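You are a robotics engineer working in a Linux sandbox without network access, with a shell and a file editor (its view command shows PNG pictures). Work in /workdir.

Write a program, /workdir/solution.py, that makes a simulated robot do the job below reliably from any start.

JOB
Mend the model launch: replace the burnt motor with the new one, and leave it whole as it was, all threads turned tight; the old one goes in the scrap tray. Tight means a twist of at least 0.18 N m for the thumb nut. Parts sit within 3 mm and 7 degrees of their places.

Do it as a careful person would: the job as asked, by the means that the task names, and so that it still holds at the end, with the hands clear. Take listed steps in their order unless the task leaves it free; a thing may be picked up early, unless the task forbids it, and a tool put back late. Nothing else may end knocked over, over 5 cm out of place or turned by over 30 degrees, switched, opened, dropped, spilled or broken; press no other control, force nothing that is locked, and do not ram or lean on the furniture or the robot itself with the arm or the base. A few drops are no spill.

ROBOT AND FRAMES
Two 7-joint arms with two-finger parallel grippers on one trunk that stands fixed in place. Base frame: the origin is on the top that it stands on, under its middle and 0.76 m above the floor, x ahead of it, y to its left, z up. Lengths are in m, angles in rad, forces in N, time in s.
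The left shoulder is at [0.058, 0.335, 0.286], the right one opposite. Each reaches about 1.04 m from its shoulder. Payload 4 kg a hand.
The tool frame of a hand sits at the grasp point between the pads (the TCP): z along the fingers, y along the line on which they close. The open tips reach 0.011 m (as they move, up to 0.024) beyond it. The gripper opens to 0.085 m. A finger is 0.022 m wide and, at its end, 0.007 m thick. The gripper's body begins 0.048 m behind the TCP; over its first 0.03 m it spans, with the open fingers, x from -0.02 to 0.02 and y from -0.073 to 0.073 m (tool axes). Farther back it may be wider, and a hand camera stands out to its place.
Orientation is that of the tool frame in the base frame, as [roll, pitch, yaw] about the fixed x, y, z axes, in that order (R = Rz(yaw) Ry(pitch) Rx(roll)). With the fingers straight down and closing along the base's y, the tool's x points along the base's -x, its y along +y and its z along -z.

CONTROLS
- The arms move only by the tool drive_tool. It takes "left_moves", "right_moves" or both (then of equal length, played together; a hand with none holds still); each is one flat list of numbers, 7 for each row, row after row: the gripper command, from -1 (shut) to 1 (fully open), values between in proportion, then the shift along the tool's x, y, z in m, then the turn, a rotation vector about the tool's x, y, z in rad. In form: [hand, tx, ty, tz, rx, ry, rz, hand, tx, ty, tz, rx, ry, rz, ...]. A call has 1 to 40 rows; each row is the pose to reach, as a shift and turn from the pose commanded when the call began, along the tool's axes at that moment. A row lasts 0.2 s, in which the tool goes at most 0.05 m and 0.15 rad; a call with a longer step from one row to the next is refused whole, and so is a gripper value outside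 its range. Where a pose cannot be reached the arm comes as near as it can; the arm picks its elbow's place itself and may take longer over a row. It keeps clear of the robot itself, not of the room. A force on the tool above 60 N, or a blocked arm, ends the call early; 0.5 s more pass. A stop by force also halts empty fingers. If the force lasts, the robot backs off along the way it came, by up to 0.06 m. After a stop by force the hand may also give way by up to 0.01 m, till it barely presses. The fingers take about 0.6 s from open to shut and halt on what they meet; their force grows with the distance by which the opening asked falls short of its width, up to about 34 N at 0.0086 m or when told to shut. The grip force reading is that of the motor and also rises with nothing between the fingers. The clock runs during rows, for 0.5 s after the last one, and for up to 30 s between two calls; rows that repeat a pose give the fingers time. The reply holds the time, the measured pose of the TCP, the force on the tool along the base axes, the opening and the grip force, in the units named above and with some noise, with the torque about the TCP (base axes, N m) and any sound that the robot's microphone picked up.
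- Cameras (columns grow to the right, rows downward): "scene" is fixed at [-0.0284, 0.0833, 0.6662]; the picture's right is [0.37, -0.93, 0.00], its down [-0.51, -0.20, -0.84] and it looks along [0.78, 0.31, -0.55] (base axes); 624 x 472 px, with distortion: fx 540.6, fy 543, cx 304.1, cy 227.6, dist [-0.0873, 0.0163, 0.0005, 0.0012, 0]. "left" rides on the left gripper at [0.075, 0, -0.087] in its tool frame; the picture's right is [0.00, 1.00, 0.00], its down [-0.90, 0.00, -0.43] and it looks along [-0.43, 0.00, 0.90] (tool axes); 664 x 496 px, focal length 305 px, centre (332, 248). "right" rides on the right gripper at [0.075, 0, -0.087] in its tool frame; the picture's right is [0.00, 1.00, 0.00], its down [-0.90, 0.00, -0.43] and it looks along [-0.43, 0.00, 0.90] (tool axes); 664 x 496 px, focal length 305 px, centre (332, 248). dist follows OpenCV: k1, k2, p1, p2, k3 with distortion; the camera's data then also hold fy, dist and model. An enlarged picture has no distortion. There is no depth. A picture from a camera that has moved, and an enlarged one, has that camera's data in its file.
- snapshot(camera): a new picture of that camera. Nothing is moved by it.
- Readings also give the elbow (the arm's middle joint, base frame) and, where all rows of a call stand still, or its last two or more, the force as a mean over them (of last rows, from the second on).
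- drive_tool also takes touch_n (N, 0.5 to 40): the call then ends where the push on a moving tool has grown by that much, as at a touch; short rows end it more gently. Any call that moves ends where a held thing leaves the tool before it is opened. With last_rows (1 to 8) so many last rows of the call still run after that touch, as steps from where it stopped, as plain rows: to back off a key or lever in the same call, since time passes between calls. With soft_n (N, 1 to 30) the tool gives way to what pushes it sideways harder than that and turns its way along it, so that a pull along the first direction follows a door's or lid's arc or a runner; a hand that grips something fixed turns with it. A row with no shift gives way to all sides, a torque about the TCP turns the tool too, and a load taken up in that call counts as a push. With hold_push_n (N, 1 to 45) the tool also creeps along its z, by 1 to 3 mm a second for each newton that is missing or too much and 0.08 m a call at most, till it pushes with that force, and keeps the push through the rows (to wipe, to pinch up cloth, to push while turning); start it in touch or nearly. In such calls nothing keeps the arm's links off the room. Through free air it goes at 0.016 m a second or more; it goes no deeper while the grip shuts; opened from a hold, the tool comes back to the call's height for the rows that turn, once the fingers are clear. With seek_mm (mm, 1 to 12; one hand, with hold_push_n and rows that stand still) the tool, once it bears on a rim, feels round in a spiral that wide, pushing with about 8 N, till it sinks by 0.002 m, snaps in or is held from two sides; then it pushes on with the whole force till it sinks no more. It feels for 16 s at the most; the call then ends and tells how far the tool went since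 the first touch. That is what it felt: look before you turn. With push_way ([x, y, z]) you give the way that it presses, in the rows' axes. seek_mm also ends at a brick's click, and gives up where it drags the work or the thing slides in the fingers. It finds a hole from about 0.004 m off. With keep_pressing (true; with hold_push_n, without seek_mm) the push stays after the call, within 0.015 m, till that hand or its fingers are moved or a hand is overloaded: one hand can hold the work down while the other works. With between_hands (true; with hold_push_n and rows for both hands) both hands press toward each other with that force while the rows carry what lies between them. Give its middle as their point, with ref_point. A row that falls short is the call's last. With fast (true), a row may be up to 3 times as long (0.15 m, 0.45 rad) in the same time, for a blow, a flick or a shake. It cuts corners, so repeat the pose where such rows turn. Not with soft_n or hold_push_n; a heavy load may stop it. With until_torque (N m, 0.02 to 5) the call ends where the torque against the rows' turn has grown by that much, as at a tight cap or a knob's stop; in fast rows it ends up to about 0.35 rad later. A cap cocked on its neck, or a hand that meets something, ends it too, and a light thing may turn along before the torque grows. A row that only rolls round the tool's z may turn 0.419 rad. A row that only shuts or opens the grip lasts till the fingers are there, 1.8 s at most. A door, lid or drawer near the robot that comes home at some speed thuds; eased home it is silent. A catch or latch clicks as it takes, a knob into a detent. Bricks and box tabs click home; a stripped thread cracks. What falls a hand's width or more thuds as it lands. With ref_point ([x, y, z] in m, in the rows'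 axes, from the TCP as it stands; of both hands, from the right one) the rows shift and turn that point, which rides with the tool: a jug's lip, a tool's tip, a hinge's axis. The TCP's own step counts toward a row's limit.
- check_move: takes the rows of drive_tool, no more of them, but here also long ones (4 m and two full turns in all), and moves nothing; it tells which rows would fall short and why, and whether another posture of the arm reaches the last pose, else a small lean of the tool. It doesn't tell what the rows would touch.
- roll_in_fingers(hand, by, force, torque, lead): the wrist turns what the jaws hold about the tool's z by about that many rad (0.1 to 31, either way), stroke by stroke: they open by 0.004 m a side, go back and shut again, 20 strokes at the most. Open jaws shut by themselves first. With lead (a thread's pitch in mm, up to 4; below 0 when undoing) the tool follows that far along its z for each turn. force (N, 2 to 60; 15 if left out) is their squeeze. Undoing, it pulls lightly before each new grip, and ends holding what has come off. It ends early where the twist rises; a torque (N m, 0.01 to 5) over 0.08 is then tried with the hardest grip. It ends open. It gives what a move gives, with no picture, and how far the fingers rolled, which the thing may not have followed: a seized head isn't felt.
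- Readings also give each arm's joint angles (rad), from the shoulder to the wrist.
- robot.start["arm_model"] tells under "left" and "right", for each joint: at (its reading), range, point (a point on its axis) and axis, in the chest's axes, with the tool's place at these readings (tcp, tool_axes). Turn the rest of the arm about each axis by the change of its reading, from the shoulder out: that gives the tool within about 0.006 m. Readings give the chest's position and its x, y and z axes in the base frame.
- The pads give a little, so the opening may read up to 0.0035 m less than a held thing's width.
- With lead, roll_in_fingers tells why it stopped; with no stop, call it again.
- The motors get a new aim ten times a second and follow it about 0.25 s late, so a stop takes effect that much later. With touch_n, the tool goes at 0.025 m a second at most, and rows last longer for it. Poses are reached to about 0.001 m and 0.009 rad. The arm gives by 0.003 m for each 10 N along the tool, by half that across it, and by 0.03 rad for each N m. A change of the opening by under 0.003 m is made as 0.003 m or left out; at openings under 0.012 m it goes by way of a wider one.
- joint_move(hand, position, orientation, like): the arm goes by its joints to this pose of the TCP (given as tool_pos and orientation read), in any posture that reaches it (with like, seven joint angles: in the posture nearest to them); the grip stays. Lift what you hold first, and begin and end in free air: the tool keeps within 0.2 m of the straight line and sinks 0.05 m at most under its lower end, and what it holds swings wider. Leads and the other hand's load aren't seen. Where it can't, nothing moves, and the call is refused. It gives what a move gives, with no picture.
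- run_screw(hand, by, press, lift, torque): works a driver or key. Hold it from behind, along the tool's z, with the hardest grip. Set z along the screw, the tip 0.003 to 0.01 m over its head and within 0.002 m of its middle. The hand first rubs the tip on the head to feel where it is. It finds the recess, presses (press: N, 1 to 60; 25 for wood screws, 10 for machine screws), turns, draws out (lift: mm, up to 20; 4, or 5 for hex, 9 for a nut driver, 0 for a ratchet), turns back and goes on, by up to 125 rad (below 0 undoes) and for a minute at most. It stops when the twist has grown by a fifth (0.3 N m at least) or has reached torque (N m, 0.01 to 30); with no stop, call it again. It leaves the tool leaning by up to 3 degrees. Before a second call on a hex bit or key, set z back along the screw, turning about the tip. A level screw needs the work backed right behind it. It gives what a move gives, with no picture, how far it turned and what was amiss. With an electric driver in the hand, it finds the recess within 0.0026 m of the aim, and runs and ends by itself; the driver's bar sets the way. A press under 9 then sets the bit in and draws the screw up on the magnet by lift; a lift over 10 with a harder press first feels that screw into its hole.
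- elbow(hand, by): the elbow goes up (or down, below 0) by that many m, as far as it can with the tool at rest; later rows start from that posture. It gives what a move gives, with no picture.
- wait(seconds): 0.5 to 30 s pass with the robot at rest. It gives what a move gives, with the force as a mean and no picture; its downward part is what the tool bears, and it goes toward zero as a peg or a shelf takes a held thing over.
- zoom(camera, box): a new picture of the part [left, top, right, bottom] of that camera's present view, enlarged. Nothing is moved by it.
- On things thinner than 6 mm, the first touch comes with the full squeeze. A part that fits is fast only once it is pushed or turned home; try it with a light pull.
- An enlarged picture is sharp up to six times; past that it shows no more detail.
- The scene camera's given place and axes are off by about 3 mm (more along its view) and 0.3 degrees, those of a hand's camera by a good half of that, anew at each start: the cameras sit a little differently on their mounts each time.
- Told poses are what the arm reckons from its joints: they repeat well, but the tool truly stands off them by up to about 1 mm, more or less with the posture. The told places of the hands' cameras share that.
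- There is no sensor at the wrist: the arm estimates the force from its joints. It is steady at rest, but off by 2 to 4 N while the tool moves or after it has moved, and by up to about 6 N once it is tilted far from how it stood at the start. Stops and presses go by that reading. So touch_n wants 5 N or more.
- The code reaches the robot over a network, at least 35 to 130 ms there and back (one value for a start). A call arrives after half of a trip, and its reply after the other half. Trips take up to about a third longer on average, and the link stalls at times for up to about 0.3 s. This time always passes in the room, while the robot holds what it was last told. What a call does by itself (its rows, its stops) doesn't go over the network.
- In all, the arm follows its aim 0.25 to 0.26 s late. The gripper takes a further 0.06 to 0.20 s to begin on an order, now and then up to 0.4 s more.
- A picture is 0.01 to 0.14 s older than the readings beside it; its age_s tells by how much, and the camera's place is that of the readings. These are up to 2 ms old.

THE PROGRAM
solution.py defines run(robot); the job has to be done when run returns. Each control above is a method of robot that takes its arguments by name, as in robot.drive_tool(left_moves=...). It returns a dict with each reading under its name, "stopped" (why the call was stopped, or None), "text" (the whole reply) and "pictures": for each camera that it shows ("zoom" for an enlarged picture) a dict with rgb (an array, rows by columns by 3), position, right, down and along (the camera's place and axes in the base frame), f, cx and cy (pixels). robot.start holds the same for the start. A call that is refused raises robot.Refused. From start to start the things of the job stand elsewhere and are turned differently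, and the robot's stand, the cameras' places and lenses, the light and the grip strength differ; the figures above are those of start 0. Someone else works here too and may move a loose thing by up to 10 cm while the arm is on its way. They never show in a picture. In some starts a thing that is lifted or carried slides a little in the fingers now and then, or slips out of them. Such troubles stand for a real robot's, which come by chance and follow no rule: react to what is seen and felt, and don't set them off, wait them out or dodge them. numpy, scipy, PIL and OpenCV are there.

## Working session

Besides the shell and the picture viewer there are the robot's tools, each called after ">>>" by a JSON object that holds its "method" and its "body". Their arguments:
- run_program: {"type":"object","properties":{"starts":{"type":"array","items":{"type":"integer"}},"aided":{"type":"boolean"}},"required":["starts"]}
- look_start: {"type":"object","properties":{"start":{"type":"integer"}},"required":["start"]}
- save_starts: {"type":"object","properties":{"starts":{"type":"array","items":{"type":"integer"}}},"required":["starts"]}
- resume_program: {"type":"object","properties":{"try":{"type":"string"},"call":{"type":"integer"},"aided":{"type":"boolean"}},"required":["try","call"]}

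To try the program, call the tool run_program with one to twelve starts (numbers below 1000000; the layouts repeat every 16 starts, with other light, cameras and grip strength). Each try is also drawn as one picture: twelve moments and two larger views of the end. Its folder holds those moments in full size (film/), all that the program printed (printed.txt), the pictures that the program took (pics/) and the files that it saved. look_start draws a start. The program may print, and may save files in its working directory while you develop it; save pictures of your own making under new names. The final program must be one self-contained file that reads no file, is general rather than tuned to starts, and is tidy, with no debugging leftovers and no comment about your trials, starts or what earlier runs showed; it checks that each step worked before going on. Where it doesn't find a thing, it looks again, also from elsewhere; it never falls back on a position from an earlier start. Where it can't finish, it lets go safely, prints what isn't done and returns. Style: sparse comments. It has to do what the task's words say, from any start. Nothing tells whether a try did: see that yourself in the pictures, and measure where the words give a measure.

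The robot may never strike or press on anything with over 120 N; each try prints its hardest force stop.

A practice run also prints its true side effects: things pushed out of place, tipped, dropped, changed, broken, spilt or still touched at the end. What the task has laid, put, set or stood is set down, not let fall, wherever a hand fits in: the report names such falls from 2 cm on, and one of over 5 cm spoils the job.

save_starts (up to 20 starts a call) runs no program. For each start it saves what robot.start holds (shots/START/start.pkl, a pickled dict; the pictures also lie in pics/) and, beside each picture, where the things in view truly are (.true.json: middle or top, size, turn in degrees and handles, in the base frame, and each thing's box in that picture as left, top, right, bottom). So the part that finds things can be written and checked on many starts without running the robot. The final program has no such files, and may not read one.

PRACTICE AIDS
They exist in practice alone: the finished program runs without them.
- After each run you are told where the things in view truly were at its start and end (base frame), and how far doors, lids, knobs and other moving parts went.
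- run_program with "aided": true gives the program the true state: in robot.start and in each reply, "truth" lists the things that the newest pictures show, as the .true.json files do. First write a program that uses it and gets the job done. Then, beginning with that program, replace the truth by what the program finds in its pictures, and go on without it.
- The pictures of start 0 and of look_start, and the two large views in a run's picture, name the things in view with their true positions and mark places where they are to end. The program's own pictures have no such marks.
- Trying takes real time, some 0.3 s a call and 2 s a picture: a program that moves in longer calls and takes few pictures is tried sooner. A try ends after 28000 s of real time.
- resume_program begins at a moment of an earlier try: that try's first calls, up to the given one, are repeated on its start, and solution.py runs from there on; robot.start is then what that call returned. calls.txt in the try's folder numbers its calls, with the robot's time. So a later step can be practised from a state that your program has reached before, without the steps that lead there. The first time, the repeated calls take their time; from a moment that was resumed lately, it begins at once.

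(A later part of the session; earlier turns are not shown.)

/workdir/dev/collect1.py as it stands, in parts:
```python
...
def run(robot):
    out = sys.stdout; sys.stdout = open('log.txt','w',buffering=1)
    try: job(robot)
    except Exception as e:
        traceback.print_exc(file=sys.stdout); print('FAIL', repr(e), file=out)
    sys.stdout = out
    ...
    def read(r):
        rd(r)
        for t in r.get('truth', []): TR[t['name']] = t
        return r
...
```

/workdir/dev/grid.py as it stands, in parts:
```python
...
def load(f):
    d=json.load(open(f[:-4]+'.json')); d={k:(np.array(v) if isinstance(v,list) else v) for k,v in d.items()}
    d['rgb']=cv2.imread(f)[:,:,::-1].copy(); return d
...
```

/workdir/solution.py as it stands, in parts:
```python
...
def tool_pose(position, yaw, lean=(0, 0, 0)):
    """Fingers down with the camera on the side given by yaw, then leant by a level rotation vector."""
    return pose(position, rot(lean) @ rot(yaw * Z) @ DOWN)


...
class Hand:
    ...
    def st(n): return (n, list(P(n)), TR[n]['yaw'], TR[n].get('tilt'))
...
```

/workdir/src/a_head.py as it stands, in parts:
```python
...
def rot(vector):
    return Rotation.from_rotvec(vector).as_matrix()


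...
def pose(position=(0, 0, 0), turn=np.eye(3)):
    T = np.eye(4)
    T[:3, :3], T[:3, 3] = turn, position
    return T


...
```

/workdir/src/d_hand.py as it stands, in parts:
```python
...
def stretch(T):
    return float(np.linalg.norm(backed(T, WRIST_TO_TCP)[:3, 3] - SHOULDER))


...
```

>>> {"method": "run_program", "body": {"starts": [100,101,102,103,104,105,106,107,108,109,110,111], "aided": true}}

```text
start 100: the program ran to its end; ended at 3 s after 2 calls; force stops 0; side effects: none; picture: runs/013_start100/film.png
truly, at the start (base frame, m): launch hull middle [0.74, 0.482, 0.03], turned -2.0 degrees; new motor middle [0.615, 0.358, -0.008], turned 112.0 degrees; motor clamp middle [0.729, 0.482, 0.062], turned -2.0 degrees; thumb nut middle [0.724, 0.482, 0.075], turned -2.0 degrees; burnt motor middle [0.767, 0.481, 0.045], turned -2.0 degrees; scrap tray top [0.761, 0.316, -0.016], turned -63.0 degrees
truly, at the end (base frame, m): launch hull middle [0.74, 0.482, 0.03], turned -2.0 degrees; new motor middle [0.615, 0.358, -0.008], turned 112.0 degrees; motor clamp middle [0.729, 0.482, 0.062], turned -2.0 degrees; thumb nut middle [0.724, 0.482, 0.075], turned -2.0 degrees; burnt motor middle [0.767, 0.481, 0.045], turned -2.0 degrees; scrap tray top [0.761, 0.316, -0.016], turned -63.0 degrees; scrap tray middle [0.761, 0.316, -0.006], turned -63.0 degrees; launch leaflet middle [0.734, 0.736, 0.113], turned -1.0 degrees
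FAIL KeyError('left_orientation')

start 101: the program ran to its end; ended at 3 s after 2 calls; force stops 0; side effects: none; picture: runs/013_start101/film.png
truly, at the start (base frame, m): launch hull middle [0.732, 0.474, 0.03], turned -4.0 degrees; new motor middle [0.62, 0.332, -0.008], turned -64.0 degrees; motor clamp middle [0.721, 0.474, 0.062], turned -4.0 degrees; thumb nut middle [0.716, 0.475, 0.075], turned -4.0 degrees; burnt motor middle [0.759, 0.472, 0.045], turned -4.0 degrees; scrap tray top [0.747, 0.33, -0.016], turned -178.0 degrees
truly, at the end (base frame, m): launch hull middle [0.732, 0.474, 0.03], turned -4.0 degrees; new motor middle [0.62, 0.332, -0.008], turned -64.0 degrees; motor clamp middle [0.721, 0.474, 0.062], turned -4.0 degrees; thumb nut middle [0.716, 0.475, 0.075], turned -4.0 degrees; burnt motor middle [0.759, 0.472, 0.045], turned -4.0 degrees; scrap tray top [0.747, 0.33, -0.016], turned -178.0 degrees; scrap tray middle [0.747, 0.33, -0.006], turned -178.0 degrees; launch leaflet middle [0.744, 0.757, 0.113], turned -1.0 degrees
FAIL KeyError('left_orientation')

start 102: the program ran to its end; ended at 3 s after 2 calls; force stops 0; side effects: none; picture: runs/013_start102/film.png
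truly, at the start (base frame, m): launch hull middle [0.699, 0.459, 0.03], turned 15.0 degrees; new motor middle [0.612, 0.268, -0.008], turned -159.0 degrees; motor clamp middle [0.688, 0.456, 0.062], turned 15.0 degrees; thumb nut middle [0.683, 0.454, 0.075], turned 15.0 degrees; burnt motor middle [0.725, 0.466, 0.045], turned 15.0 degrees; scrap tray top [0.754, 0.28, -0.016], turned -5.0 degrees
truly, at the end (base frame, m): launch hull middle [0.699, 0.459, 0.03], turned 15.0 degrees; new motor middle [0.612, 0.268, -0.008], turned -159.0 degrees; motor clamp middle [0.688, 0.456, 0.062], turned 15.0 degrees; thumb nut middle [0.683, 0.454, 0.075], turned 15.0 degrees; burnt motor middle [0.725, 0.466, 0.045], turned 15.0 degrees; scrap tray top [0.754, 0.28, -0.016], turned -5.0 degrees; launch leaflet middle [0.736, 0.705, 0.113], turned 3.0 degrees; scrap tray middle [0.754, 0.28, -0.006], turned -5.0 degrees
FAIL KeyError('left_orientation')

start 103: the program ran to its end; ended at 3 s after 2 calls; force stops 0; side effects: none; picture: runs/013_start103/film.png
truly, at the start (base frame, m): launch hull middle [0.736, 0.496, 0.03], turned 3.0 degrees; new motor middle [0.624, 0.276, -0.008], turned -105.0 degrees; motor clamp middle [0.725, 0.495, 0.062], turned 3.0 degrees; thumb nut middle [0.72, 0.495, 0.075], turned 3.0 degrees; burnt motor middle [0.763, 0.498, 0.045], turned 3.0 degrees; scrap tray top [0.799, 0.318, -0.016], turned 141.0 degrees
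truly, at the end (base frame, m): launch hull middle [0.736, 0.496, 0.03], turned 3.0 degrees; new motor middle [0.624, 0.276, -0.008], turned -105.0 degrees; motor clamp middle [0.725, 0.495, 0.062], turned 3.0 degrees; thumb nut middle [0.72, 0.495, 0.075], turned 3.0 degrees; burnt motor middle [0.763, 0.498, 0.045], turned 3.0 degrees; scrap tray top [0.799, 0.318, -0.016], turned 141.0 degrees; scrap tray middle [0.799, 0.318, -0.006], turned 141.0 degrees; launch leaflet middle [0.754, 0.755, 0.113], turned -1.0 degrees
FAIL KeyError('left_orientation')

start 104: the program ran to its end; ended at 3 s after 2 calls; force stops 0; side effects: none; picture: runs/013_start104/film.png
truly, at the start (base frame, m): launch hull middle [0.74, 0.468, 0.03], turned -7.0 degrees; new motor middle [0.664, 0.3, -0.008], turned 8.0 degrees; motor clamp middle [0.729, 0.47, 0.062], turned -7.0 degrees; thumb nut middle [0.724, 0.47, 0.075], turned -7.0 degrees; burnt motor middle [0.767, 0.465, 0.045], turned -7.0 degrees; scrap tray top [0.821, 0.284, -0.016], turned -155.0 degrees; launch leaflet middle [0.809, 0.749, 0.113], turned 1.0 degrees
truly, at the end (base frame, m): launch hull middle [0.74, 0.468, 0.03], turned -7.0 degrees; new motor middle [0.664, 0.3, -0.008], turned 8.0 degrees; motor clamp middle [0.729, 0.47, 0.062], turned -7.0 degrees; thumb nut middle [0.724, 0.47, 0.075], turned -7.0 degrees; burnt motor middle [0.767, 0.465, 0.045], turned -7.0 degrees; scrap tray top [0.821, 0.284, -0.016], turned -155.0 degrees; scrap tray middle [0.821, 0.284, -0.006], turned -155.0 degrees
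FAIL KeyError('left_orientation')

start 105: the program ran to its end; ended at 3 s after 2 calls; force stops 0; side effects: none; picture: runs/013_start105/film.png
truly, at the start (base frame, m): launch hull middle [0.735, 0.463, 0.03], turned -5.0 degrees; new motor middle [0.68, 0.295, -0.008], turned -90.0 degrees; motor clamp middle [0.724, 0.464, 0.062], turned -5.0 degrees; thumb nut middle [0.719, 0.464, 0.075], turned -5.0 degrees; burnt motor middle [0.762, 0.46, 0.045], turned -5.0 degrees; scrap tray top [0.858, 0.263, -0.016], turned -3.0 degrees
truly, at the end (base frame, m): launch hull middle [0.735, 0.463, 0.03], turned -5.0 degrees; new motor middle [0.68, 0.295, -0.008], turned -90.0 degrees; motor clamp middle [0.724, 0.464, 0.062], turned -5.0 degrees; thumb nut middle [0.719, 0.464, 0.075], turned -5.0 degrees; burnt motor middle [0.762, 0.46, 0.045], turned -5.0 degrees; scrap tray top [0.858, 0.263, -0.016], turned -3.0 degrees; launch leaflet middle [0.743, 0.704, 0.113], turned 6.0 degrees
FAIL KeyError('left_orientation')

start 106: the program ran to its end; ended at 3 s after 2 calls; force stops 0; side effects: none; picture: runs/013_start106/film.png
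truly, at the start (base frame, m): launch hull middle [0.726, 0.518, 0.03], turned -21.0 degrees; new motor middle [0.646, 0.312, -0.008], turned 132.0 degrees; motor clamp middle [0.716, 0.522, 0.062], turned -21.0 degrees; thumb nut middle [0.711, 0.524, 0.075], turned -21.0 degrees; burnt motor middle [0.752, 0.509, 0.045], turned -21.0 degrees; scrap tray top [0.831, 0.326, -0.016], turned 9.0 degrees
truly, at the end (base frame, m): launch hull middle [0.726, 0.518, 0.03], turned -21.0 degrees; new motor middle [0.646, 0.312, -0.008], turned 132.0 degrees; motor clamp middle [0.716, 0.522, 0.062], turned -21.0 degrees; thumb nut middle [0.711, 0.524, 0.075], turned -21.0 degrees; burnt motor middle [0.752, 0.509, 0.045], turned -21.0 degrees; scrap tray top [0.831, 0.326, -0.016], turned 9.0 degrees; scrap tray middle [0.831, 0.326, -0.006], turned 9.0 degrees; launch leaflet middle [0.743, 0.76, 0.113], turned 1.0 degrees
FAIL KeyError('left_orientation')

start 107: the program ran to its end; ended at 3 s after 2 calls; force stops 0; side effects: none; picture: runs/013_start107/film.png
truly, at the start (base frame, m): launch hull middle [0.727, 0.498, 0.03], turned 6.0 degrees; new motor middle [0.861, 0.338, -0.008], turned 107.0 degrees; motor clamp middle [0.716, 0.497, 0.062], turned 6.0 degrees; thumb nut middle [0.711, 0.496, 0.075], turned 6.0 degrees; burnt motor middle [0.755, 0.501, 0.045], turned 6.0 degrees; scrap tray top [0.598, 0.275, -0.016], turned -14.0 degrees; scrap tray middle [0.598, 0.275, -0.006], turned -14.0 degrees
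truly, at the end (base frame, m): launch hull middle [0.727, 0.498, 0.03], turned 6.0 degrees; new motor middle [0.861, 0.338, -0.008], turned 107.0 degrees; motor clamp middle [0.716, 0.497, 0.062], turned 6.0 degrees; thumb nut middle [0.711, 0.496, 0.075], turned 6.0 degrees; burnt motor middle [0.755, 0.501, 0.045], turned 6.0 degrees; scrap tray top [0.598, 0.275, -0.016], turned -14.0 degrees; scrap tray middle [0.598, 0.275, -0.006], turned -14.0 degrees; launch leaflet middle [0.737, 0.751, 0.113], turned -2.0 degrees
FAIL KeyError('left_orientation')

start 108: the program ran to its end; ended at 3 s after 2 calls; force stops 0; side effects: none; picture: runs/013_start108/film.png
truly, at the start (base frame, m): launch hull middle [0.71, 0.462, 0.03], turned -4.0 degrees; new motor middle [0.608, 0.34, -0.008], turned -119.0 degrees; motor clamp middle [0.699, 0.463, 0.062], turned -4.0 degrees; thumb nut middle [0.694, 0.463, 0.075], turned -4.0 degrees; burnt motor middle [0.738, 0.46, 0.045], turned -4.0 degrees; scrap tray top [0.895, 0.293, -0.016], turned 38.0 degrees
truly, at the end (base frame, m): launch hull middle [0.71, 0.462, 0.03], turned -4.0 degrees; new motor middle [0.608, 0.34, -0.008], turned -119.0 degrees; motor clamp middle [0.699, 0.463, 0.062], turned -4.0 degrees; thumb nut middle [0.694, 0.463, 0.075], turned -4.0 degrees; burnt motor middle [0.738, 0.46, 0.045], turned -4.0 degrees; scrap tray top [0.895, 0.293, -0.016], turned 38.0 degrees; launch leaflet middle [0.735, 0.737, 0.113], turned 2.0 degrees
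FAIL KeyError('left_orientation')

start 109: the program ran to its end; ended at 3 s after 2 calls; force stops 0; side effects: none; picture: runs/013_start109/film.png
truly, at the start (base frame, m): launch hull middle [0.744, 0.46, 0.03], turned 6.0 degrees; new motor middle [0.597, 0.303, -0.008], turned 7.0 degrees; motor clamp middle [0.734, 0.459, 0.062], turned 6.0 degrees; thumb nut middle [0.729, 0.458, 0.075], turned 6.0 degrees; burnt motor middle [0.772, 0.463, 0.045], turned 6.0 degrees; scrap tray top [0.743, 0.293, -0.016], turned -81.0 degrees; launch leaflet middle [0.745, 0.742, 0.113], turned 4.0 degrees
truly, at the end (base frame, m): launch hull middle [0.744, 0.46, 0.03], turned 6.0 degrees; new motor middle [0.597, 0.303, -0.008], turned 7.0 degrees; motor clamp middle [0.734, 0.459, 0.062], turned 6.0 degrees; thumb nut middle [0.729, 0.458, 0.075], turned 6.0 degrees; burnt motor middle [0.772, 0.463, 0.045], turned 6.0 degrees; scrap tray top [0.743, 0.293, -0.016], turned -81.0 degrees; scrap tray middle [0.743, 0.293, -0.006], turned -81.0 degrees; launch leaflet middle [0.745, 0.742, 0.113], turned 4.0 degrees
FAIL KeyError('left_orientation')

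start 110: the program ran to its end; ended at 3 s after 2 calls; force stops 0; side effects: none; picture: runs/013_start110/film.png
truly, at the start (base frame, m): launch hull middle [0.73, 0.502, 0.03], turned -5.0 degrees; new motor middle [0.569, 0.276, -0.008], turned -27.0 degrees; motor clamp middle [0.719, 0.503, 0.062], turned -5.0 degrees; thumb nut middle [0.714, 0.503, 0.075], turned -5.0 degrees; burnt motor middle [0.758, 0.499, 0.045], turned -5.0 degrees; scrap tray top [0.898, 0.333, -0.016], turned -155.0 degrees; launch leaflet middle [0.742, 0.728, 0.113], turned 2.0 degrees
truly, at the end (base frame, m): launch hull middle [0.73, 0.502, 0.03], turned -5.0 degrees; new motor middle [0.569, 0.276, -0.008], turned -27.0 degrees; motor clamp middle [0.719, 0.503, 0.062], turned -5.0 degrees; thumb nut middle [0.714, 0.503, 0.075], turned -5.0 degrees; burnt motor middle [0.758, 0.499, 0.045], turned -5.0 degrees; scrap tray top [0.898, 0.333, -0.016], turned -155.0 degrees; launch leaflet middle [0.742, 0.728, 0.113], turned 2.0 degrees
FAIL KeyError('left_orientation')

start 111: the program ran to its end; ended at 3 s after 2 calls; force stops 0; side effects: none; picture: runs/013_start111/film.png
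truly, at the start (base frame, m): launch hull middle [0.728, 0.471, 0.03], turned -12.0 degrees; new motor middle [0.728, 0.288, -0.008], turned -103.0 degrees; motor clamp middle [0.717, 0.473, 0.062], turned -12.0 degrees; thumb nut middle [0.712, 0.475, 0.075], turned -12.0 degrees; burnt motor middle [0.755, 0.465, 0.045], turned -12.0 degrees; scrap tray top [0.594, 0.287, -0.016], turned 162.0 degrees; scrap tray middle [0.594, 0.287, -0.006], turned 162.0 degrees
truly, at the end (base frame, m): launch hull middle [0.728, 0.471, 0.03], turned -12.0 degrees; new motor middle [0.728, 0.288, -0.008], turned -103.0 degrees; motor clamp middle [0.717, 0.473, 0.062], turned -12.0 degrees; thumb nut middle [0.712, 0.475, 0.075], turned -12.0 degrees; burnt motor middle [0.755, 0.465, 0.045], turned -12.0 degrees; scrap tray top [0.594, 0.287, -0.016], turned 162.0 degrees; scrap tray middle [0.594, 0.287, -0.006], turned 162.0 degrees; launch leaflet middle [0.749, 0.732, 0.113], turned 1.0 degrees
FAIL KeyError('left_orientation')
```

```bash
cd /workdir && python3 - <<'EOF'
s=open('dev/collect1.py').read()
s=s.replace("        rd(r)\n","        if 'left_orientation' in r: rd(r)\n")
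open('dev/collect1.py','w').write(s)
EOF
cat src/a_head.py src/d_hand.py dev/collect1.py > solution.py
cat > dev/mock0.py <<'EOF'
import sys, pickle, json, os, numpy as np
sys.path.insert(0,'/workdir'); import solution as S
from scipy.spatial.transform import Rotation as R
class Mock:
    Refused=Exception
    def __init__(s,n):
        s.start=pickle.load(open(f'/workdir/shots/{n}/start.pkl','rb'))
        tr={}
        for c in ('scene','left','right'):
            import glob
            for f in glob.glob(f'/workdir/shots/{n}/**/*{c}*.true.json',recursive=True):
                d=json.load(open(f)); d=d if isinstance(d,list) else d.get('things',d)
                for t in d: tr[t['name']]=t
        s.truth=list(tr.values()); s.start['truth']=s.truth
        s.T=S.pose(s.start['left_tool_pos'],R.from_euler('xyz',s.start['left_orientation']).as_matrix()); s.w=0.085; s.n=0
    def rep(s): return dict(stopped=None,text='',left_tool_pos=list(s.T[:3,3]),left_orientation=list(R.from_matrix(s.T[:3,:3]).as_euler('xyz')),left_gripper_width=s.w,left_force=[0,0,0],truth=s.truth)
    def drive_tool(s,left_moves,**k):
        rows=np.array(left_moves).reshape(-1,7); assert len(rows)<=40; prev=np.zeros(6); s.n+=len(rows)*0.2+0.5
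        for r in rows:
            d=r[1:]-prev; pure=np.abs(d[:5]).max()<1e-9
            assert np.linalg.norm(d[:3])<=0.05 and np.linalg.norm(d[3:])<=(0.419 if pure else 0.15),d
            prev=r[1:]; T=s.T@S.pose(r[1:4],S.rot(r[4:]))
            if S.stretch(T)>0.732: print('STRETCH',T[:3,3],S.stretch(T),file=sys.stderr)
        s.T=T; s.w=max(0.02,(r[0]+1)*0.0425); return s.rep()
    def wait(s,**k): return s.rep()
    def roll_in_fingers(s,**k): return s.rep()
    def snapshot(s,camera): s.n+=2; return dict(pictures={camera:dict(rgb=np.zeros((4,4,3),np.uint8))},truth=s.truth)
    def zoom(s,camera,box):
        assert 0<=box[0]<box[2]<=664 and 0<=box[1]<box[3]<=496,box
        s.n+=2; return dict(pictures={'zoom':dict(rgb=np.zeros((4,4,3),np.uint8))},truth=s.truth)
os.chdir('/tmp')
for n in range(16):
    m=Mock(n); S.run(m); print(n,round(m.n),open('log.txt').read().split('\n')[1],end='; ')
EOF
python3 dev/mock0.py 2>&1 | tail -30 | cut -c1-1200
```

```text
0 303 geometry False; 1 301 geometry False; 2 284 geometry True; 3 304 geometry False; 4 297 geometry False; 5 299 geometry True; 6 271 geometry False; 7 270 geometry False; 8 298 geometry False; 9 303 geometry False; 10 301 geometry True; 11 275 geometry False; 12 302 geometry False; 13 272 geometry False; 14 301 geometry False; 15 305 geometry False; 
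```

>>> {"method": "run_program", "body": {"starts": [100,101,102,103,104,105,106,107,108,109,110,111], "aided": true}}

```text
start 100: the program ran to its end; ended at 369 s after 185 calls; force stops 0; side effects: ln burnt was dropped, not set down; picture: runs/014_start100/film.png
truly, at the start (base frame, m): launch hull middle [0.74, 0.482, 0.03], turned -2.0 degrees; new motor middle [0.615, 0.358, -0.008], turned 112.0 degrees; motor clamp middle [0.729, 0.482, 0.062], turned -2.0 degrees; thumb nut middle [0.724, 0.482, 0.075], turned -2.0 degrees; burnt motor middle [0.767, 0.481, 0.045], turned -2.0 degrees; scrap tray top [0.761, 0.316, -0.016], turned -63.0 degrees
truly, at the end (base frame, m): launch hull middle [0.74, 0.482, 0.03], turned -2.0 degrees; new motor middle [0.767, 0.481, 0.049], turned -2.0 degrees; motor clamp middle [0.63, 0.37, -0.015], turned -55.0 degrees; thumb nut middle [0.724, 0.37, -0.01], turned 52.0 degrees; burnt motor middle [0.865, 0.397, -0.008], turned 113.0 degrees; scrap tray top [0.764, 0.309, -0.016], turned -60.0 degrees; scrap tray middle [0.764, 0.309, -0.006], turned -60.0 degrees; launch leaflet middle [0.734, 0.736, 0.113], turned -1.0 degrees

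start 101: the program ran to its end; ended at 399 s after 186 calls; force stops 0; side effects: none; picture: runs/014_start101/film.png
truly, at the start (base frame, m): launch hull middle [0.732, 0.474, 0.03], turned -4.0 degrees; new motor middle [0.62, 0.332, -0.008], turned -64.0 degrees; motor clamp middle [0.721, 0.474, 0.062], turned -4.0 degrees; thumb nut middle [0.716, 0.475, 0.075], turned -4.0 degrees; burnt motor middle [0.759, 0.472, 0.045], turned -4.0 degrees; scrap tray top [0.747, 0.33, -0.016], turned -178.0 degrees
truly, at the end (base frame, m): launch hull middle [0.731, 0.474, 0.03], turned -4.0 degrees; new motor middle [0.712, 0.44, 0.05], turned -8.0 degrees; motor clamp middle [0.675, 0.33, -0.01], turned -96.0 degrees; thumb nut middle [0.589, 0.399, -0.012], turned 51.0 degrees; burnt motor middle [0.759, 0.437, 0.043], turned -4.0 degrees; scrap tray top [0.747, 0.33, -0.016], turned -178.0 degrees; scrap tray middle [0.747, 0.33, -0.006], turned -178.0 degrees; launch leaflet middle [0.744, 0.757, 0.113], turned -1.0 degrees

start 102: the program ran to its end; ended at 352 s after 173 calls; force stops 0; side effects: none; picture: runs/014_start102/film.png
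truly, at the start (base frame, m): launch hull middle [0.699, 0.459, 0.03], turned 15.0 degrees; new motor middle [0.612, 0.268, -0.008], turned -159.0 degrees; motor clamp middle [0.688, 0.456, 0.062], turned 15.0 degrees; thumb nut middle [0.683, 0.454, 0.075], turned 15.0 degrees; burnt motor middle [0.725, 0.466, 0.045], turned 15.0 degrees; scrap tray top [0.754, 0.28, -0.016], turned -5.0 degrees
truly, at the end (base frame, m): launch hull middle [0.699, 0.459, 0.03], turned 15.0 degrees; new motor middle [0.702, 0.336, -0.008], turned 170.0 degrees; motor clamp middle [0.681, 0.407, 0.052], turned 12.0 degrees; thumb nut middle [0.679, 0.422, 0.039], turned -18.0 degrees; burnt motor middle [0.729, 0.434, 0.047], turned -15.0 degrees; scrap tray top [0.758, 0.267, -0.016], turned 3.0 degrees; launch leaflet middle [0.736, 0.705, 0.113], turned 3.0 degrees; scrap tray middle [0.758, 0.267, -0.006], turned 3.0 degrees

start 103: the program ran to its end; ended at 352 s after 163 calls; force stops 0; side effects: none; picture: runs/014_start103/film.png
truly, at the start (base frame, m): launch hull middle [0.736, 0.496, 0.03], turned 3.0 degrees; new motor middle [0.624, 0.276, -0.008], turned -105.0 degrees; motor clamp middle [0.725, 0.495, 0.062], turned 3.0 degrees; thumb nut middle [0.72, 0.495, 0.075], turned 3.0 degrees; burnt motor middle [0.763, 0.498, 0.045], turned 3.0 degrees; scrap tray top [0.799, 0.318, -0.016], turned 141.0 degrees
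truly, at the end (base frame, m): launch hull middle [0.735, 0.496, 0.03], turned 3.0 degrees; new motor middle [0.624, 0.276, -0.008], turned -105.0 degrees; motor clamp middle [0.712, 0.24, -0.015], turned 3.0 degrees; thumb nut middle [0.55, 0.34, -0.012], turned 40.0 degrees; burnt motor middle [0.811, 0.318, -0.004], turned 3.0 degrees; scrap tray top [0.799, 0.318, -0.016], turned 141.0 degrees; scrap tray middle [0.799, 0.318, -0.006], turned 141.0 degrees; green plug middle [0.994, 0.26, -0.014], turned -180.0 degrees; green lead middle [0.994, 0.443, -0.018]
FAIL Trouble('out of reach')

start 104: the program ran to its end; ended at 406 s after 183 calls; force stops 0; side effects: ln burnt was dropped, not set down; picture: runs/014_start104/film.png
truly, at the start (base frame, m): launch hull middle [0.74, 0.468, 0.03], turned -7.0 degrees; new motor middle [0.664, 0.3, -0.008], turned 8.0 degrees; motor clamp middle [0.729, 0.47, 0.062], turned -7.0 degrees; thumb nut middle [0.724, 0.47, 0.075], turned -7.0 degrees; burnt motor middle [0.767, 0.465, 0.045], turned -7.0 degrees; scrap tray top [0.821, 0.284, -0.016], turned -155.0 degrees; launch leaflet middle [0.809, 0.749, 0.113], turned 1.0 degrees
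truly, at the end (base frame, m): launch hull middle [0.74, 0.469, 0.03], turned -8.0 degrees; new motor middle [0.771, 0.46, 0.054], turned -36.0 degrees; motor clamp middle [0.731, 0.439, 0.047], turned -17.0 degrees; thumb nut middle [0.713, 0.439, 0.039], turned 16.0 degrees; burnt motor middle [0.814, 0.354, -0.008], turned -13.0 degrees; scrap tray top [0.821, 0.284, -0.016], turned -155.0 degrees; scrap tray middle [0.821, 0.284, -0.006], turned -155.0 degrees

start 105: the program ran to its end; ended at 371 s after 176 calls; force stops 0; side effects: none; picture: runs/014_start105/film.png
truly, at the start (base frame, m): launch hull middle [0.735, 0.463, 0.03], turned -5.0 degrees; new motor middle [0.68, 0.295, -0.008], turned -90.0 degrees; motor clamp middle [0.724, 0.464, 0.062], turned -5.0 degrees; thumb nut middle [0.719, 0.464, 0.075], turned -5.0 degrees; burnt motor middle [0.762, 0.46, 0.045], turned -5.0 degrees; scrap tray top [0.858, 0.263, -0.016], turned -3.0 degrees
truly, at the end (base frame, m): launch hull middle [0.735, 0.463, 0.03], turned -5.0 degrees; new motor middle [0.68, 0.295, -0.008], turned -90.0 degrees; motor clamp middle [0.552, 0.34, -0.015], turned -5.0 degrees; thumb nut middle [0.55, 0.241, -0.012], turned 43.0 degrees; burnt motor middle [0.871, 0.262, -0.004], turned -5.0 degrees; scrap tray top [0.858, 0.263, -0.016], turned -3.0 degrees; launch leaflet middle [0.743, 0.704, 0.113], turned 6.0 degrees

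start 106: the program ran to its end; ended at 390 s after 188 calls; force stops 0; side effects: none; picture: runs/014_start106/film.png
truly, at the start (base frame, m): launch hull middle [0.726, 0.518, 0.03], turned -21.0 degrees; new motor middle [0.646, 0.312, -0.008], turned 132.0 degrees; motor clamp middle [0.716, 0.522, 0.062], turned -21.0 degrees; thumb nut middle [0.711, 0.524, 0.075], turned -21.0 degrees; burnt motor middle [0.752, 0.509, 0.045], turned -21.0 degrees; scrap tray top [0.831, 0.326, -0.016], turned 9.0 degrees
truly, at the end (base frame, m): launch hull middle [0.725, 0.518, 0.03], turned -20.0 degrees; new motor middle [0.75, 0.504, 0.049], turned -21.0 degrees; motor clamp middle [0.683, 0.498, 0.036], turned -18.0 degrees; thumb nut middle [0.677, 0.433, -0.012], turned -81.0 degrees; burnt motor middle [0.793, 0.465, 0.038], turned -23.0 degrees; scrap tray top [0.831, 0.326, -0.016], turned 9.0 degrees; scrap tray middle [0.831, 0.326, -0.006], turned 9.0 degrees; launch leaflet middle [0.743, 0.76, 0.113], turned 1.0 degrees

start 107: the program ran to its end; ended at 330 s after 165 calls; force stops 0; side effects: ln burnt was dropped, not set down; picture: runs/014_start107/film.png
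truly, at the start (base frame, m): launch hull middle [0.727, 0.498, 0.03], turned 6.0 degrees; new motor middle [0.861, 0.338, -0.008], turned 107.0 degrees; motor clamp middle [0.716, 0.497, 0.062], turned 6.0 degrees; thumb nut middle [0.711, 0.496, 0.075], turned 6.0 degrees; burnt motor middle [0.755, 0.501, 0.045], turned 6.0 degrees; scrap tray top [0.598, 0.275, -0.016], turned -14.0 degrees; scrap tray middle [0.598, 0.275, -0.006], turned -14.0 degrees
truly, at the end (base frame, m): launch hull middle [0.727, 0.498, 0.03], turned 6.0 degrees; new motor middle [0.791, 0.389, -0.008], turned 109.0 degrees; motor clamp middle [0.68, 0.401, -0.015], turned -19.0 degrees; thumb nut middle [0.687, 0.461, 0.04], turned -65.0 degrees; burnt motor middle [0.694, 0.424, -0.003], turned 0.0 degrees; scrap tray top [0.598, 0.275, -0.016], turned -14.0 degrees; scrap tray middle [0.598, 0.275, -0.006], turned -14.0 degrees; launch leaflet middle [0.737, 0.751, 0.113], turned -2.0 degrees

start 108: the program ran to its end; ended at 339 s after 164 calls; force stops 0; side effects: ln burnt was dropped, not set down; picture: runs/014_start108/film.png
truly, at the start (base frame, m): launch hull middle [0.71, 0.462, 0.03], turned -4.0 degrees; new motor middle [0.608, 0.34, -0.008], turned -119.0 degrees; motor clamp middle [0.699, 0.463, 0.062], turned -4.0 degrees; thumb nut middle [0.694, 0.463, 0.075], turned -4.0 degrees; burnt motor middle [0.738, 0.46, 0.045], turned -4.0 degrees; scrap tray top [0.895, 0.293, -0.016], turned 38.0 degrees
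truly, at the end (base frame, m): launch hull middle [0.71, 0.462, 0.03], turned -4.0 degrees; new motor middle [0.553, 0.287, -0.008], turned -118.0 degrees; motor clamp middle [0.702, 0.406, 0.061], turned 3.0 degrees; thumb nut middle [0.702, 0.371, -0.012], turned -58.0 degrees; burnt motor middle [0.822, 0.318, -0.008], turned 15.0 degrees; scrap tray top [0.896, 0.292, -0.016], turned 38.0 degrees; launch leaflet middle [0.735, 0.737, 0.113], turned 2.0 degrees

start 109: the program ran to its end; ended at 382 s after 186 calls; force stops 0; side effects: none; picture: runs/014_start109/film.png
truly, at the start (base frame, m): launch hull middle [0.744, 0.46, 0.03], turned 6.0 degrees; new motor middle [0.597, 0.303, -0.008], turned 7.0 degrees; motor clamp middle [0.734, 0.459, 0.062], turned 6.0 degrees; thumb nut middle [0.729, 0.458, 0.075], turned 6.0 degrees; burnt motor middle [0.772, 0.463, 0.045], turned 6.0 degrees; scrap tray top [0.743, 0.293, -0.016], turned -81.0 degrees; launch leaflet middle [0.745, 0.742, 0.113], turned 4.0 degrees
truly, at the end (base frame, m): launch hull middle [0.744, 0.46, 0.03], turned 6.0 degrees; new motor middle [0.771, 0.393, -0.005], turned 0.0 degrees; motor clamp middle [0.646, 0.345, -0.015], turned 14.0 degrees; thumb nut middle [0.657, 0.381, -0.007], turned -29.0 degrees; burnt motor middle [0.772, 0.463, 0.049], turned 5.0 degrees; scrap tray top [0.746, 0.286, -0.016], turned -79.0 degrees; scrap tray middle [0.746, 0.286, -0.006], turned -79.0 degrees; launch leaflet middle [0.745, 0.742, 0.113], turned 4.0 degrees

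start 110: the program ran to its end; ended at 395 s after 177 calls; force stops 0; side effects: ln burnt was dropped, not set down; picture: runs/014_start110/film.png
truly, at the start (base frame, m): launch hull middle [0.73, 0.502, 0.03], turned -5.0 degrees; new motor middle [0.569, 0.276, -0.008], turned -27.0 degrees; motor clamp middle [0.719, 0.503, 0.062], turned -5.0 degrees; thumb nut middle [0.714, 0.503, 0.075], turned -5.0 degrees; burnt motor middle [0.758, 0.499, 0.045], turned -5.0 degrees; scrap tray top [0.898, 0.333, -0.016], turned -155.0 degrees; launch leaflet middle [0.742, 0.728, 0.113], turned 2.0 degrees
truly, at the end (base frame, m): launch hull middle [0.729, 0.502, 0.03], turned -5.0 degrees; new motor middle [0.728, 0.469, 0.041], turned -5.0 degrees; motor clamp middle [0.71, 0.421, -0.015], turned -10.0 degrees; thumb nut middle [0.71, 0.396, -0.012], turned 24.0 degrees; burnt motor middle [0.834, 0.373, -0.008], turned 43.0 degrees; scrap tray top [0.899, 0.331, -0.016], turned -154.0 degrees; launch leaflet middle [0.742, 0.728, 0.113], turned 2.0 degrees

start 111: the program ran to its end; ended at 418 s after 190 calls; force stops 0; side effects: ln burnt was dropped, not set down; picture: runs/014_start111/film.png
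truly, at the start (base frame, m): launch hull middle [0.728, 0.471, 0.03], turned -12.0 degrees; new motor middle [0.728, 0.288, -0.008], turned -103.0 degrees; motor clamp middle [0.717, 0.473, 0.062], turned -12.0 degrees; thumb nut middle [0.712, 0.475, 0.075], turned -12.0 degrees; burnt motor middle [0.755, 0.465, 0.045], turned -12.0 degrees; scrap tray top [0.594, 0.287, -0.016], turned 162.0 degrees; scrap tray middle [0.594, 0.287, -0.006], turned 162.0 degrees
truly, at the end (base frame, m): launch hull middle [0.727, 0.471, 0.03], turned -12.0 degrees; new motor middle [0.765, 0.463, 0.051], turned -19.0 degrees; motor clamp middle [0.71, 0.436, 0.044], turned -10.0 degrees; thumb nut middle [0.688, 0.452, 0.04], turned -80.0 degrees; burnt motor middle [0.669, 0.375, -0.008], turned -31.0 degrees; scrap tray top [0.594, 0.287, -0.016], turned 162.0 degrees; scrap tray middle [0.594, 0.287, -0.006], turned 162.0 degrees; launch leaflet middle [0.749, 0.732, 0.113], turned 1.0 degrees
```

```bash
cd /workdir
for s in 100 101 102 103 104 105 106 107 108 109 110 111; do echo "== $s $(head -1 runs/014_start$s/log.txt)"; grep -E "^(initial|loosened|roll)" runs/014_start$s/log.txt | python3 -c "
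import sys,re
o=[]
for l in sys.stdin:
    l=l.replace('np.float64','')
    m=re.search(r\"thumb nut', \[.*?\], (-?[\d.]+)\",l); t=re.search(r\"torque': ([\d.]+)\",l); h=re.search(r\"hull', \[.*?\], (-?[\d.]+)\",l); st=re.search(r'strokes: (\d+)',l); x=re.search(r'stopped: (.*)',l)
    o.append((t.group(1)+':' if t else '')+m.group(1)[:-2]+('/s'+st.group(1) if st else '')+('' if not t or (x and 'torque asked' in x.group(1) and 'sound' not in l) else '['+l.split(')')[-1].strip()[:110]+']'))
print(' '.join(o))"; grep -E "^(DROP|SLIP|skip)" runs/014_start$s/log.txt | sed 's/np.float64//g; s/[()]//g' | tr '\n' ';' | cut -c1-420; echo; done
```

```text
== 100 /workdir/runs/014_start100 98079
-2 59 0.1:-14/s3 0.18:-19/s2 0.25:-26/s2 0.35:-35/s2 0.5:-47/s2
DROP 'thumb nut', [0.721, 0.371, -0.009], 42.0, 46;DROP 'motor clamp', [0.628, 0.371, -0.015], -54.0, 0;DROP 'burnt motor', [0.865, 0.397, -0.008], 113.0, 0;DROP 'new motor', [0.767, 0.481, 0.049], -2.0, 132;

== 101 /workdir/runs/014_start101 16927
-4 56 0.1:-4/s2 0.18:-23/s2 0.25:-38/s2 0.35:-48/s2 0.5:-53/s2
DROP 'thumb nut', [0.589, 0.399, -0.012], 51.0, 180;DROP 'motor clamp', [0.675, 0.33, -0.01], -96.0, 90;DROP 'burnt motor', [0.759, 0.437, 0.043], -4.0, 8;DROP 'new motor', [0.712, 0.44, 0.05], -8.0, 87;

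== 102 /workdir/runs/014_start102 15859
15 75 0.1:-3/s3 0.18:-5/s2 0.25:-11/s2 0.35:-21/s2 0.5:-32/s2
DROP 'thumb nut', [0.679, 0.422, 0.039], -19.0, 156;DROP 'motor clamp', [0.683, 0.409, 0.052], 13.0, 117;DROP 'burnt motor', [0.729, 0.434, 0.047], -15.0, 51;DROP 'new motor', [0.702, 0.336, -0.008], 170.0, 0;

== 103 /workdir/runs/014_start103 53768
3 64 0.1:-10/s3 0.18:-14/s2 0.25:-16/s2 0.35:-27/s2 0.5:-42/s2

== 104 /workdir/runs/014_start104 86249
-7 52 0.1:-9/s2 0.18:-24/s2 0.25:-30/s2 0.35:-40/s2 0.5:-51/s2 0.7:-58/s2[fingers rolled: 2.007 | strokes: 2] 1.0:-59/s2[fingers rolled: 2.007 | strokes: 2]
DROP 'thumb nut', [0.713, 0.439, 0.039], 16.0, 152;DROP 'motor clamp', [0.73, 0.44, 0.047], -19.0, 28;DROP 'burnt motor', [0.814, 0.354, -0.008], -13.0, 0;DROP 'new motor', [0.771, 0.46, 0.054], -36.0, 143;

== 105 /workdir/runs/014_start105 81220
-5 54 0.1:-21/s3 0.18:-25/s2 0.25:-39/s2 0.35:-49/s2 0.5:-56/s2

== 106 /workdir/runs/014_start106 6102
-21 39 0.1:-30/s3 0.18:-37/s2 0.25:-47/s2 0.35:-54/s2 0.5:-66/s2
DROP 'thumb nut', [0.677, 0.433, -0.012], -81.0, 180;DROP 'motor clamp', [0.683, 0.498, 0.036], -18.0, 90;DROP 'burnt motor', [0.793, 0.465, 0.038], -23.0, 180;DROP 'new motor', [0.75, 0.504, 0.049], -21.0, 83;

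== 107 /workdir/runs/014_start107 96067
6 66 0.1:1/s2 0.18:-10/s2 0.25:-18/s2 0.35:-26/s2 0.5:-41/s2
DROP 'thumb nut', [0.683, 0.461, 0.041], -23.0, 105;DROP 'motor clamp', [0.68, 0.402, -0.015], -20.0, 0;DROP 'burnt motor', [0.694, 0.424, -0.003], 0.0, 59;skip new motor missed;

== 108 /workdir/runs/014_start108 20371
-4 56 0.1:-5/s2 0.18:-17/s2 0.25:-26/s2 0.35:-38/s2 0.5:-49/s2
DROP 'thumb nut', [0.702, 0.371, -0.012], -58.0, 0;DROP 'motor clamp', [0.702, 0.406, 0.061], 3.0, 0;DROP 'burnt motor', [0.822, 0.318, -0.008], 15.0, 0;skip new motor missed;

== 109 /workdir/runs/014_start109 11866
6 67 0.1:-8/s3 0.18:-13/s2 0.25:-19/s2 0.35:-28/s2 0.5:-39/s2
DROP 'thumb nut', [0.662, 0.379, -0.007], -26.0, 90;DROP 'motor clamp', [0.646, 0.345, -0.015], 14.0, 0;DROP 'burnt motor', [0.772, 0.463, 0.049], 5.0, 65;DROP 'new motor', [0.771, 0.393, -0.005], 0.0, 65;

== 110 /workdir/runs/014_start110 58501
-5 55 0.1:-6/s2 0.18:-18/s2 0.25:-28/s2 0.35:-40/s2 0.5:-51/s2 0.7:-61/s2 1.0:-65/s4[fingers rolled: 1.92 | strokes: 4 | stopped: it turns too hard, or the strokes slip, at about 0.76 N m]
DROP 'thumb nut', [0.71, 0.396, -0.012], 24.0, 0;DROP 'motor clamp', [0.71, 0.421, -0.015], -10.0, 0;DROP 'burnt motor', [0.834, 0.373, -0.008], 43.0, 0;DROP 'new motor', [0.728, 0.469, 0.041], -5.0, 98;

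== 111 /workdir/runs/014_start111 49289
-12 48 0.1:-13/s2 0.18:-24/s2 0.25:-34/s2 0.35:-44/s2 0.5:-56/s2 0.7:-66/s2 1.0:-68/s3[fingers rolled: 2.007 | strokes: 3]
DROP 'thumb nut', [0.689, 0.452, 0.04], -80.0, 146;DROP 'motor clamp', [0.709, 0.437, 0.044], -10.0, 36;DROP 'burnt motor', [0.669, 0.375, -0.008], -31.0, 0;DROP 'new motor', [0.765, 0.463, 0.051], -19.0, 12;
```

```bash
cd /workdir; cat > dev/data.py <<'EOF'
import pickle, cv2, numpy as np, glob
def load(run):
    D=pickle.load(open(f'/workdir/runs/{run}/data.pkl','rb'))
    for d in D: d['rgb']=cv2.imdecode(d['png'],1); d['run']=run
    return D
def sheet(ims,cols,out='/tmp/s1.png',labels=None,maxw=2000):
    H=max(i.shape[0] for i in ims); W=max(i.shape[1] for i in ims); rows=(len(ims)+cols-1)//cols
    S=np.zeros((H*rows,W*cols,3),np.uint8)
    for k,i in enumerate(ims):
        i=np.ascontiguousarray(i).copy()
        if labels: cv2.putText(i,str(labels[k]),(4,18),0,0.6,(0,255,0),2)
        S[k//cols*H:k//cols*H+i.shape[0],k%cols*W:k%cols*W+i.shape[1]]=i
    if S.shape[1]>maxw: S=cv2.resize(S,None,fx=maxw/S.shape[1],fy=maxw/S.shape[1],interpolation=cv2.INTER_AREA)
    cv2.imwrite(out,S[:,:,::-1])
EOF
python3 - <<'EOF'
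import sys; sys.path.insert(0,'dev'); from data import *
for r in (107,108):
    D=load(f'014_start{r}')
    print([(d['tag'],d['truth']['new motor']['centre']) for d in D[-4:]])
D=load('014_start105'); print([(i,d['tag']) for i,d in enumerate(D)])
sel=[d for d in D if d['tag'].startswith(('empty','side'))][:12]
sheet([d['rgb'] for d in sel],3,labels=[d['tag'] for d in sel])
EOF
```

```text
[('drop burnt motor near0', [0.861, 0.338, -0.008]), ('drop burnt motor near100', [0.861, 0.338, -0.008]), ('pre new motor', [0.791, 0.389, -0.008]), ('end', [0.791, 0.389, -0.008])]
[('drop burnt motor near0', [0.608, 0.34, -0.008]), ('drop burnt motor near100', [0.608, 0.34, -0.008]), ('pre new motor', [0.577, 0.311, -0.008]), ('end', [0.553, 0.287, -0.008])]
[(0, 'over'), (1, 'fingers'), (2, 'fingers'), (3, 'fingers'), (4, 'fingers'), (5, 'fingers'), (6, 'fingers'), (7, 'whole left'), (8, 'whole aft'), (9, 'whole right'), (10, 'whole bow'), (11, 'pre nut'), (12, 'held thumb nut'), (13, 'parked thumb nut near-100'), (14, 'parked thumb nut near0'), (15, 'parked thumb nut near100'), (16, 'pre motor clamp'), (17, 'held motor clamp'), (18, 'parked motor clamp near-100'), (19, 'parked motor clamp near0'), (20, 'parked motor clamp near100'), (21, 'pre burnt motor'), (22, 'held burnt motor'), (23, 'parked burnt motor near-100'), (24, 'parked burnt motor near0'), (25, 'parked burnt motor near100'), (26, 'empty left'), (27, 'empty aft'), (28, 'empty right'), (29, 'empty bow'), (30, 'empty left'), (31, 'empty aft'), (32, 'empty right'), (33, 'empty bow'), (34, 'side'), (35, 'side'), (36, 'new near-100'), (37, 'new near0'), (38, 'new near100'), (39, 'end')]
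```

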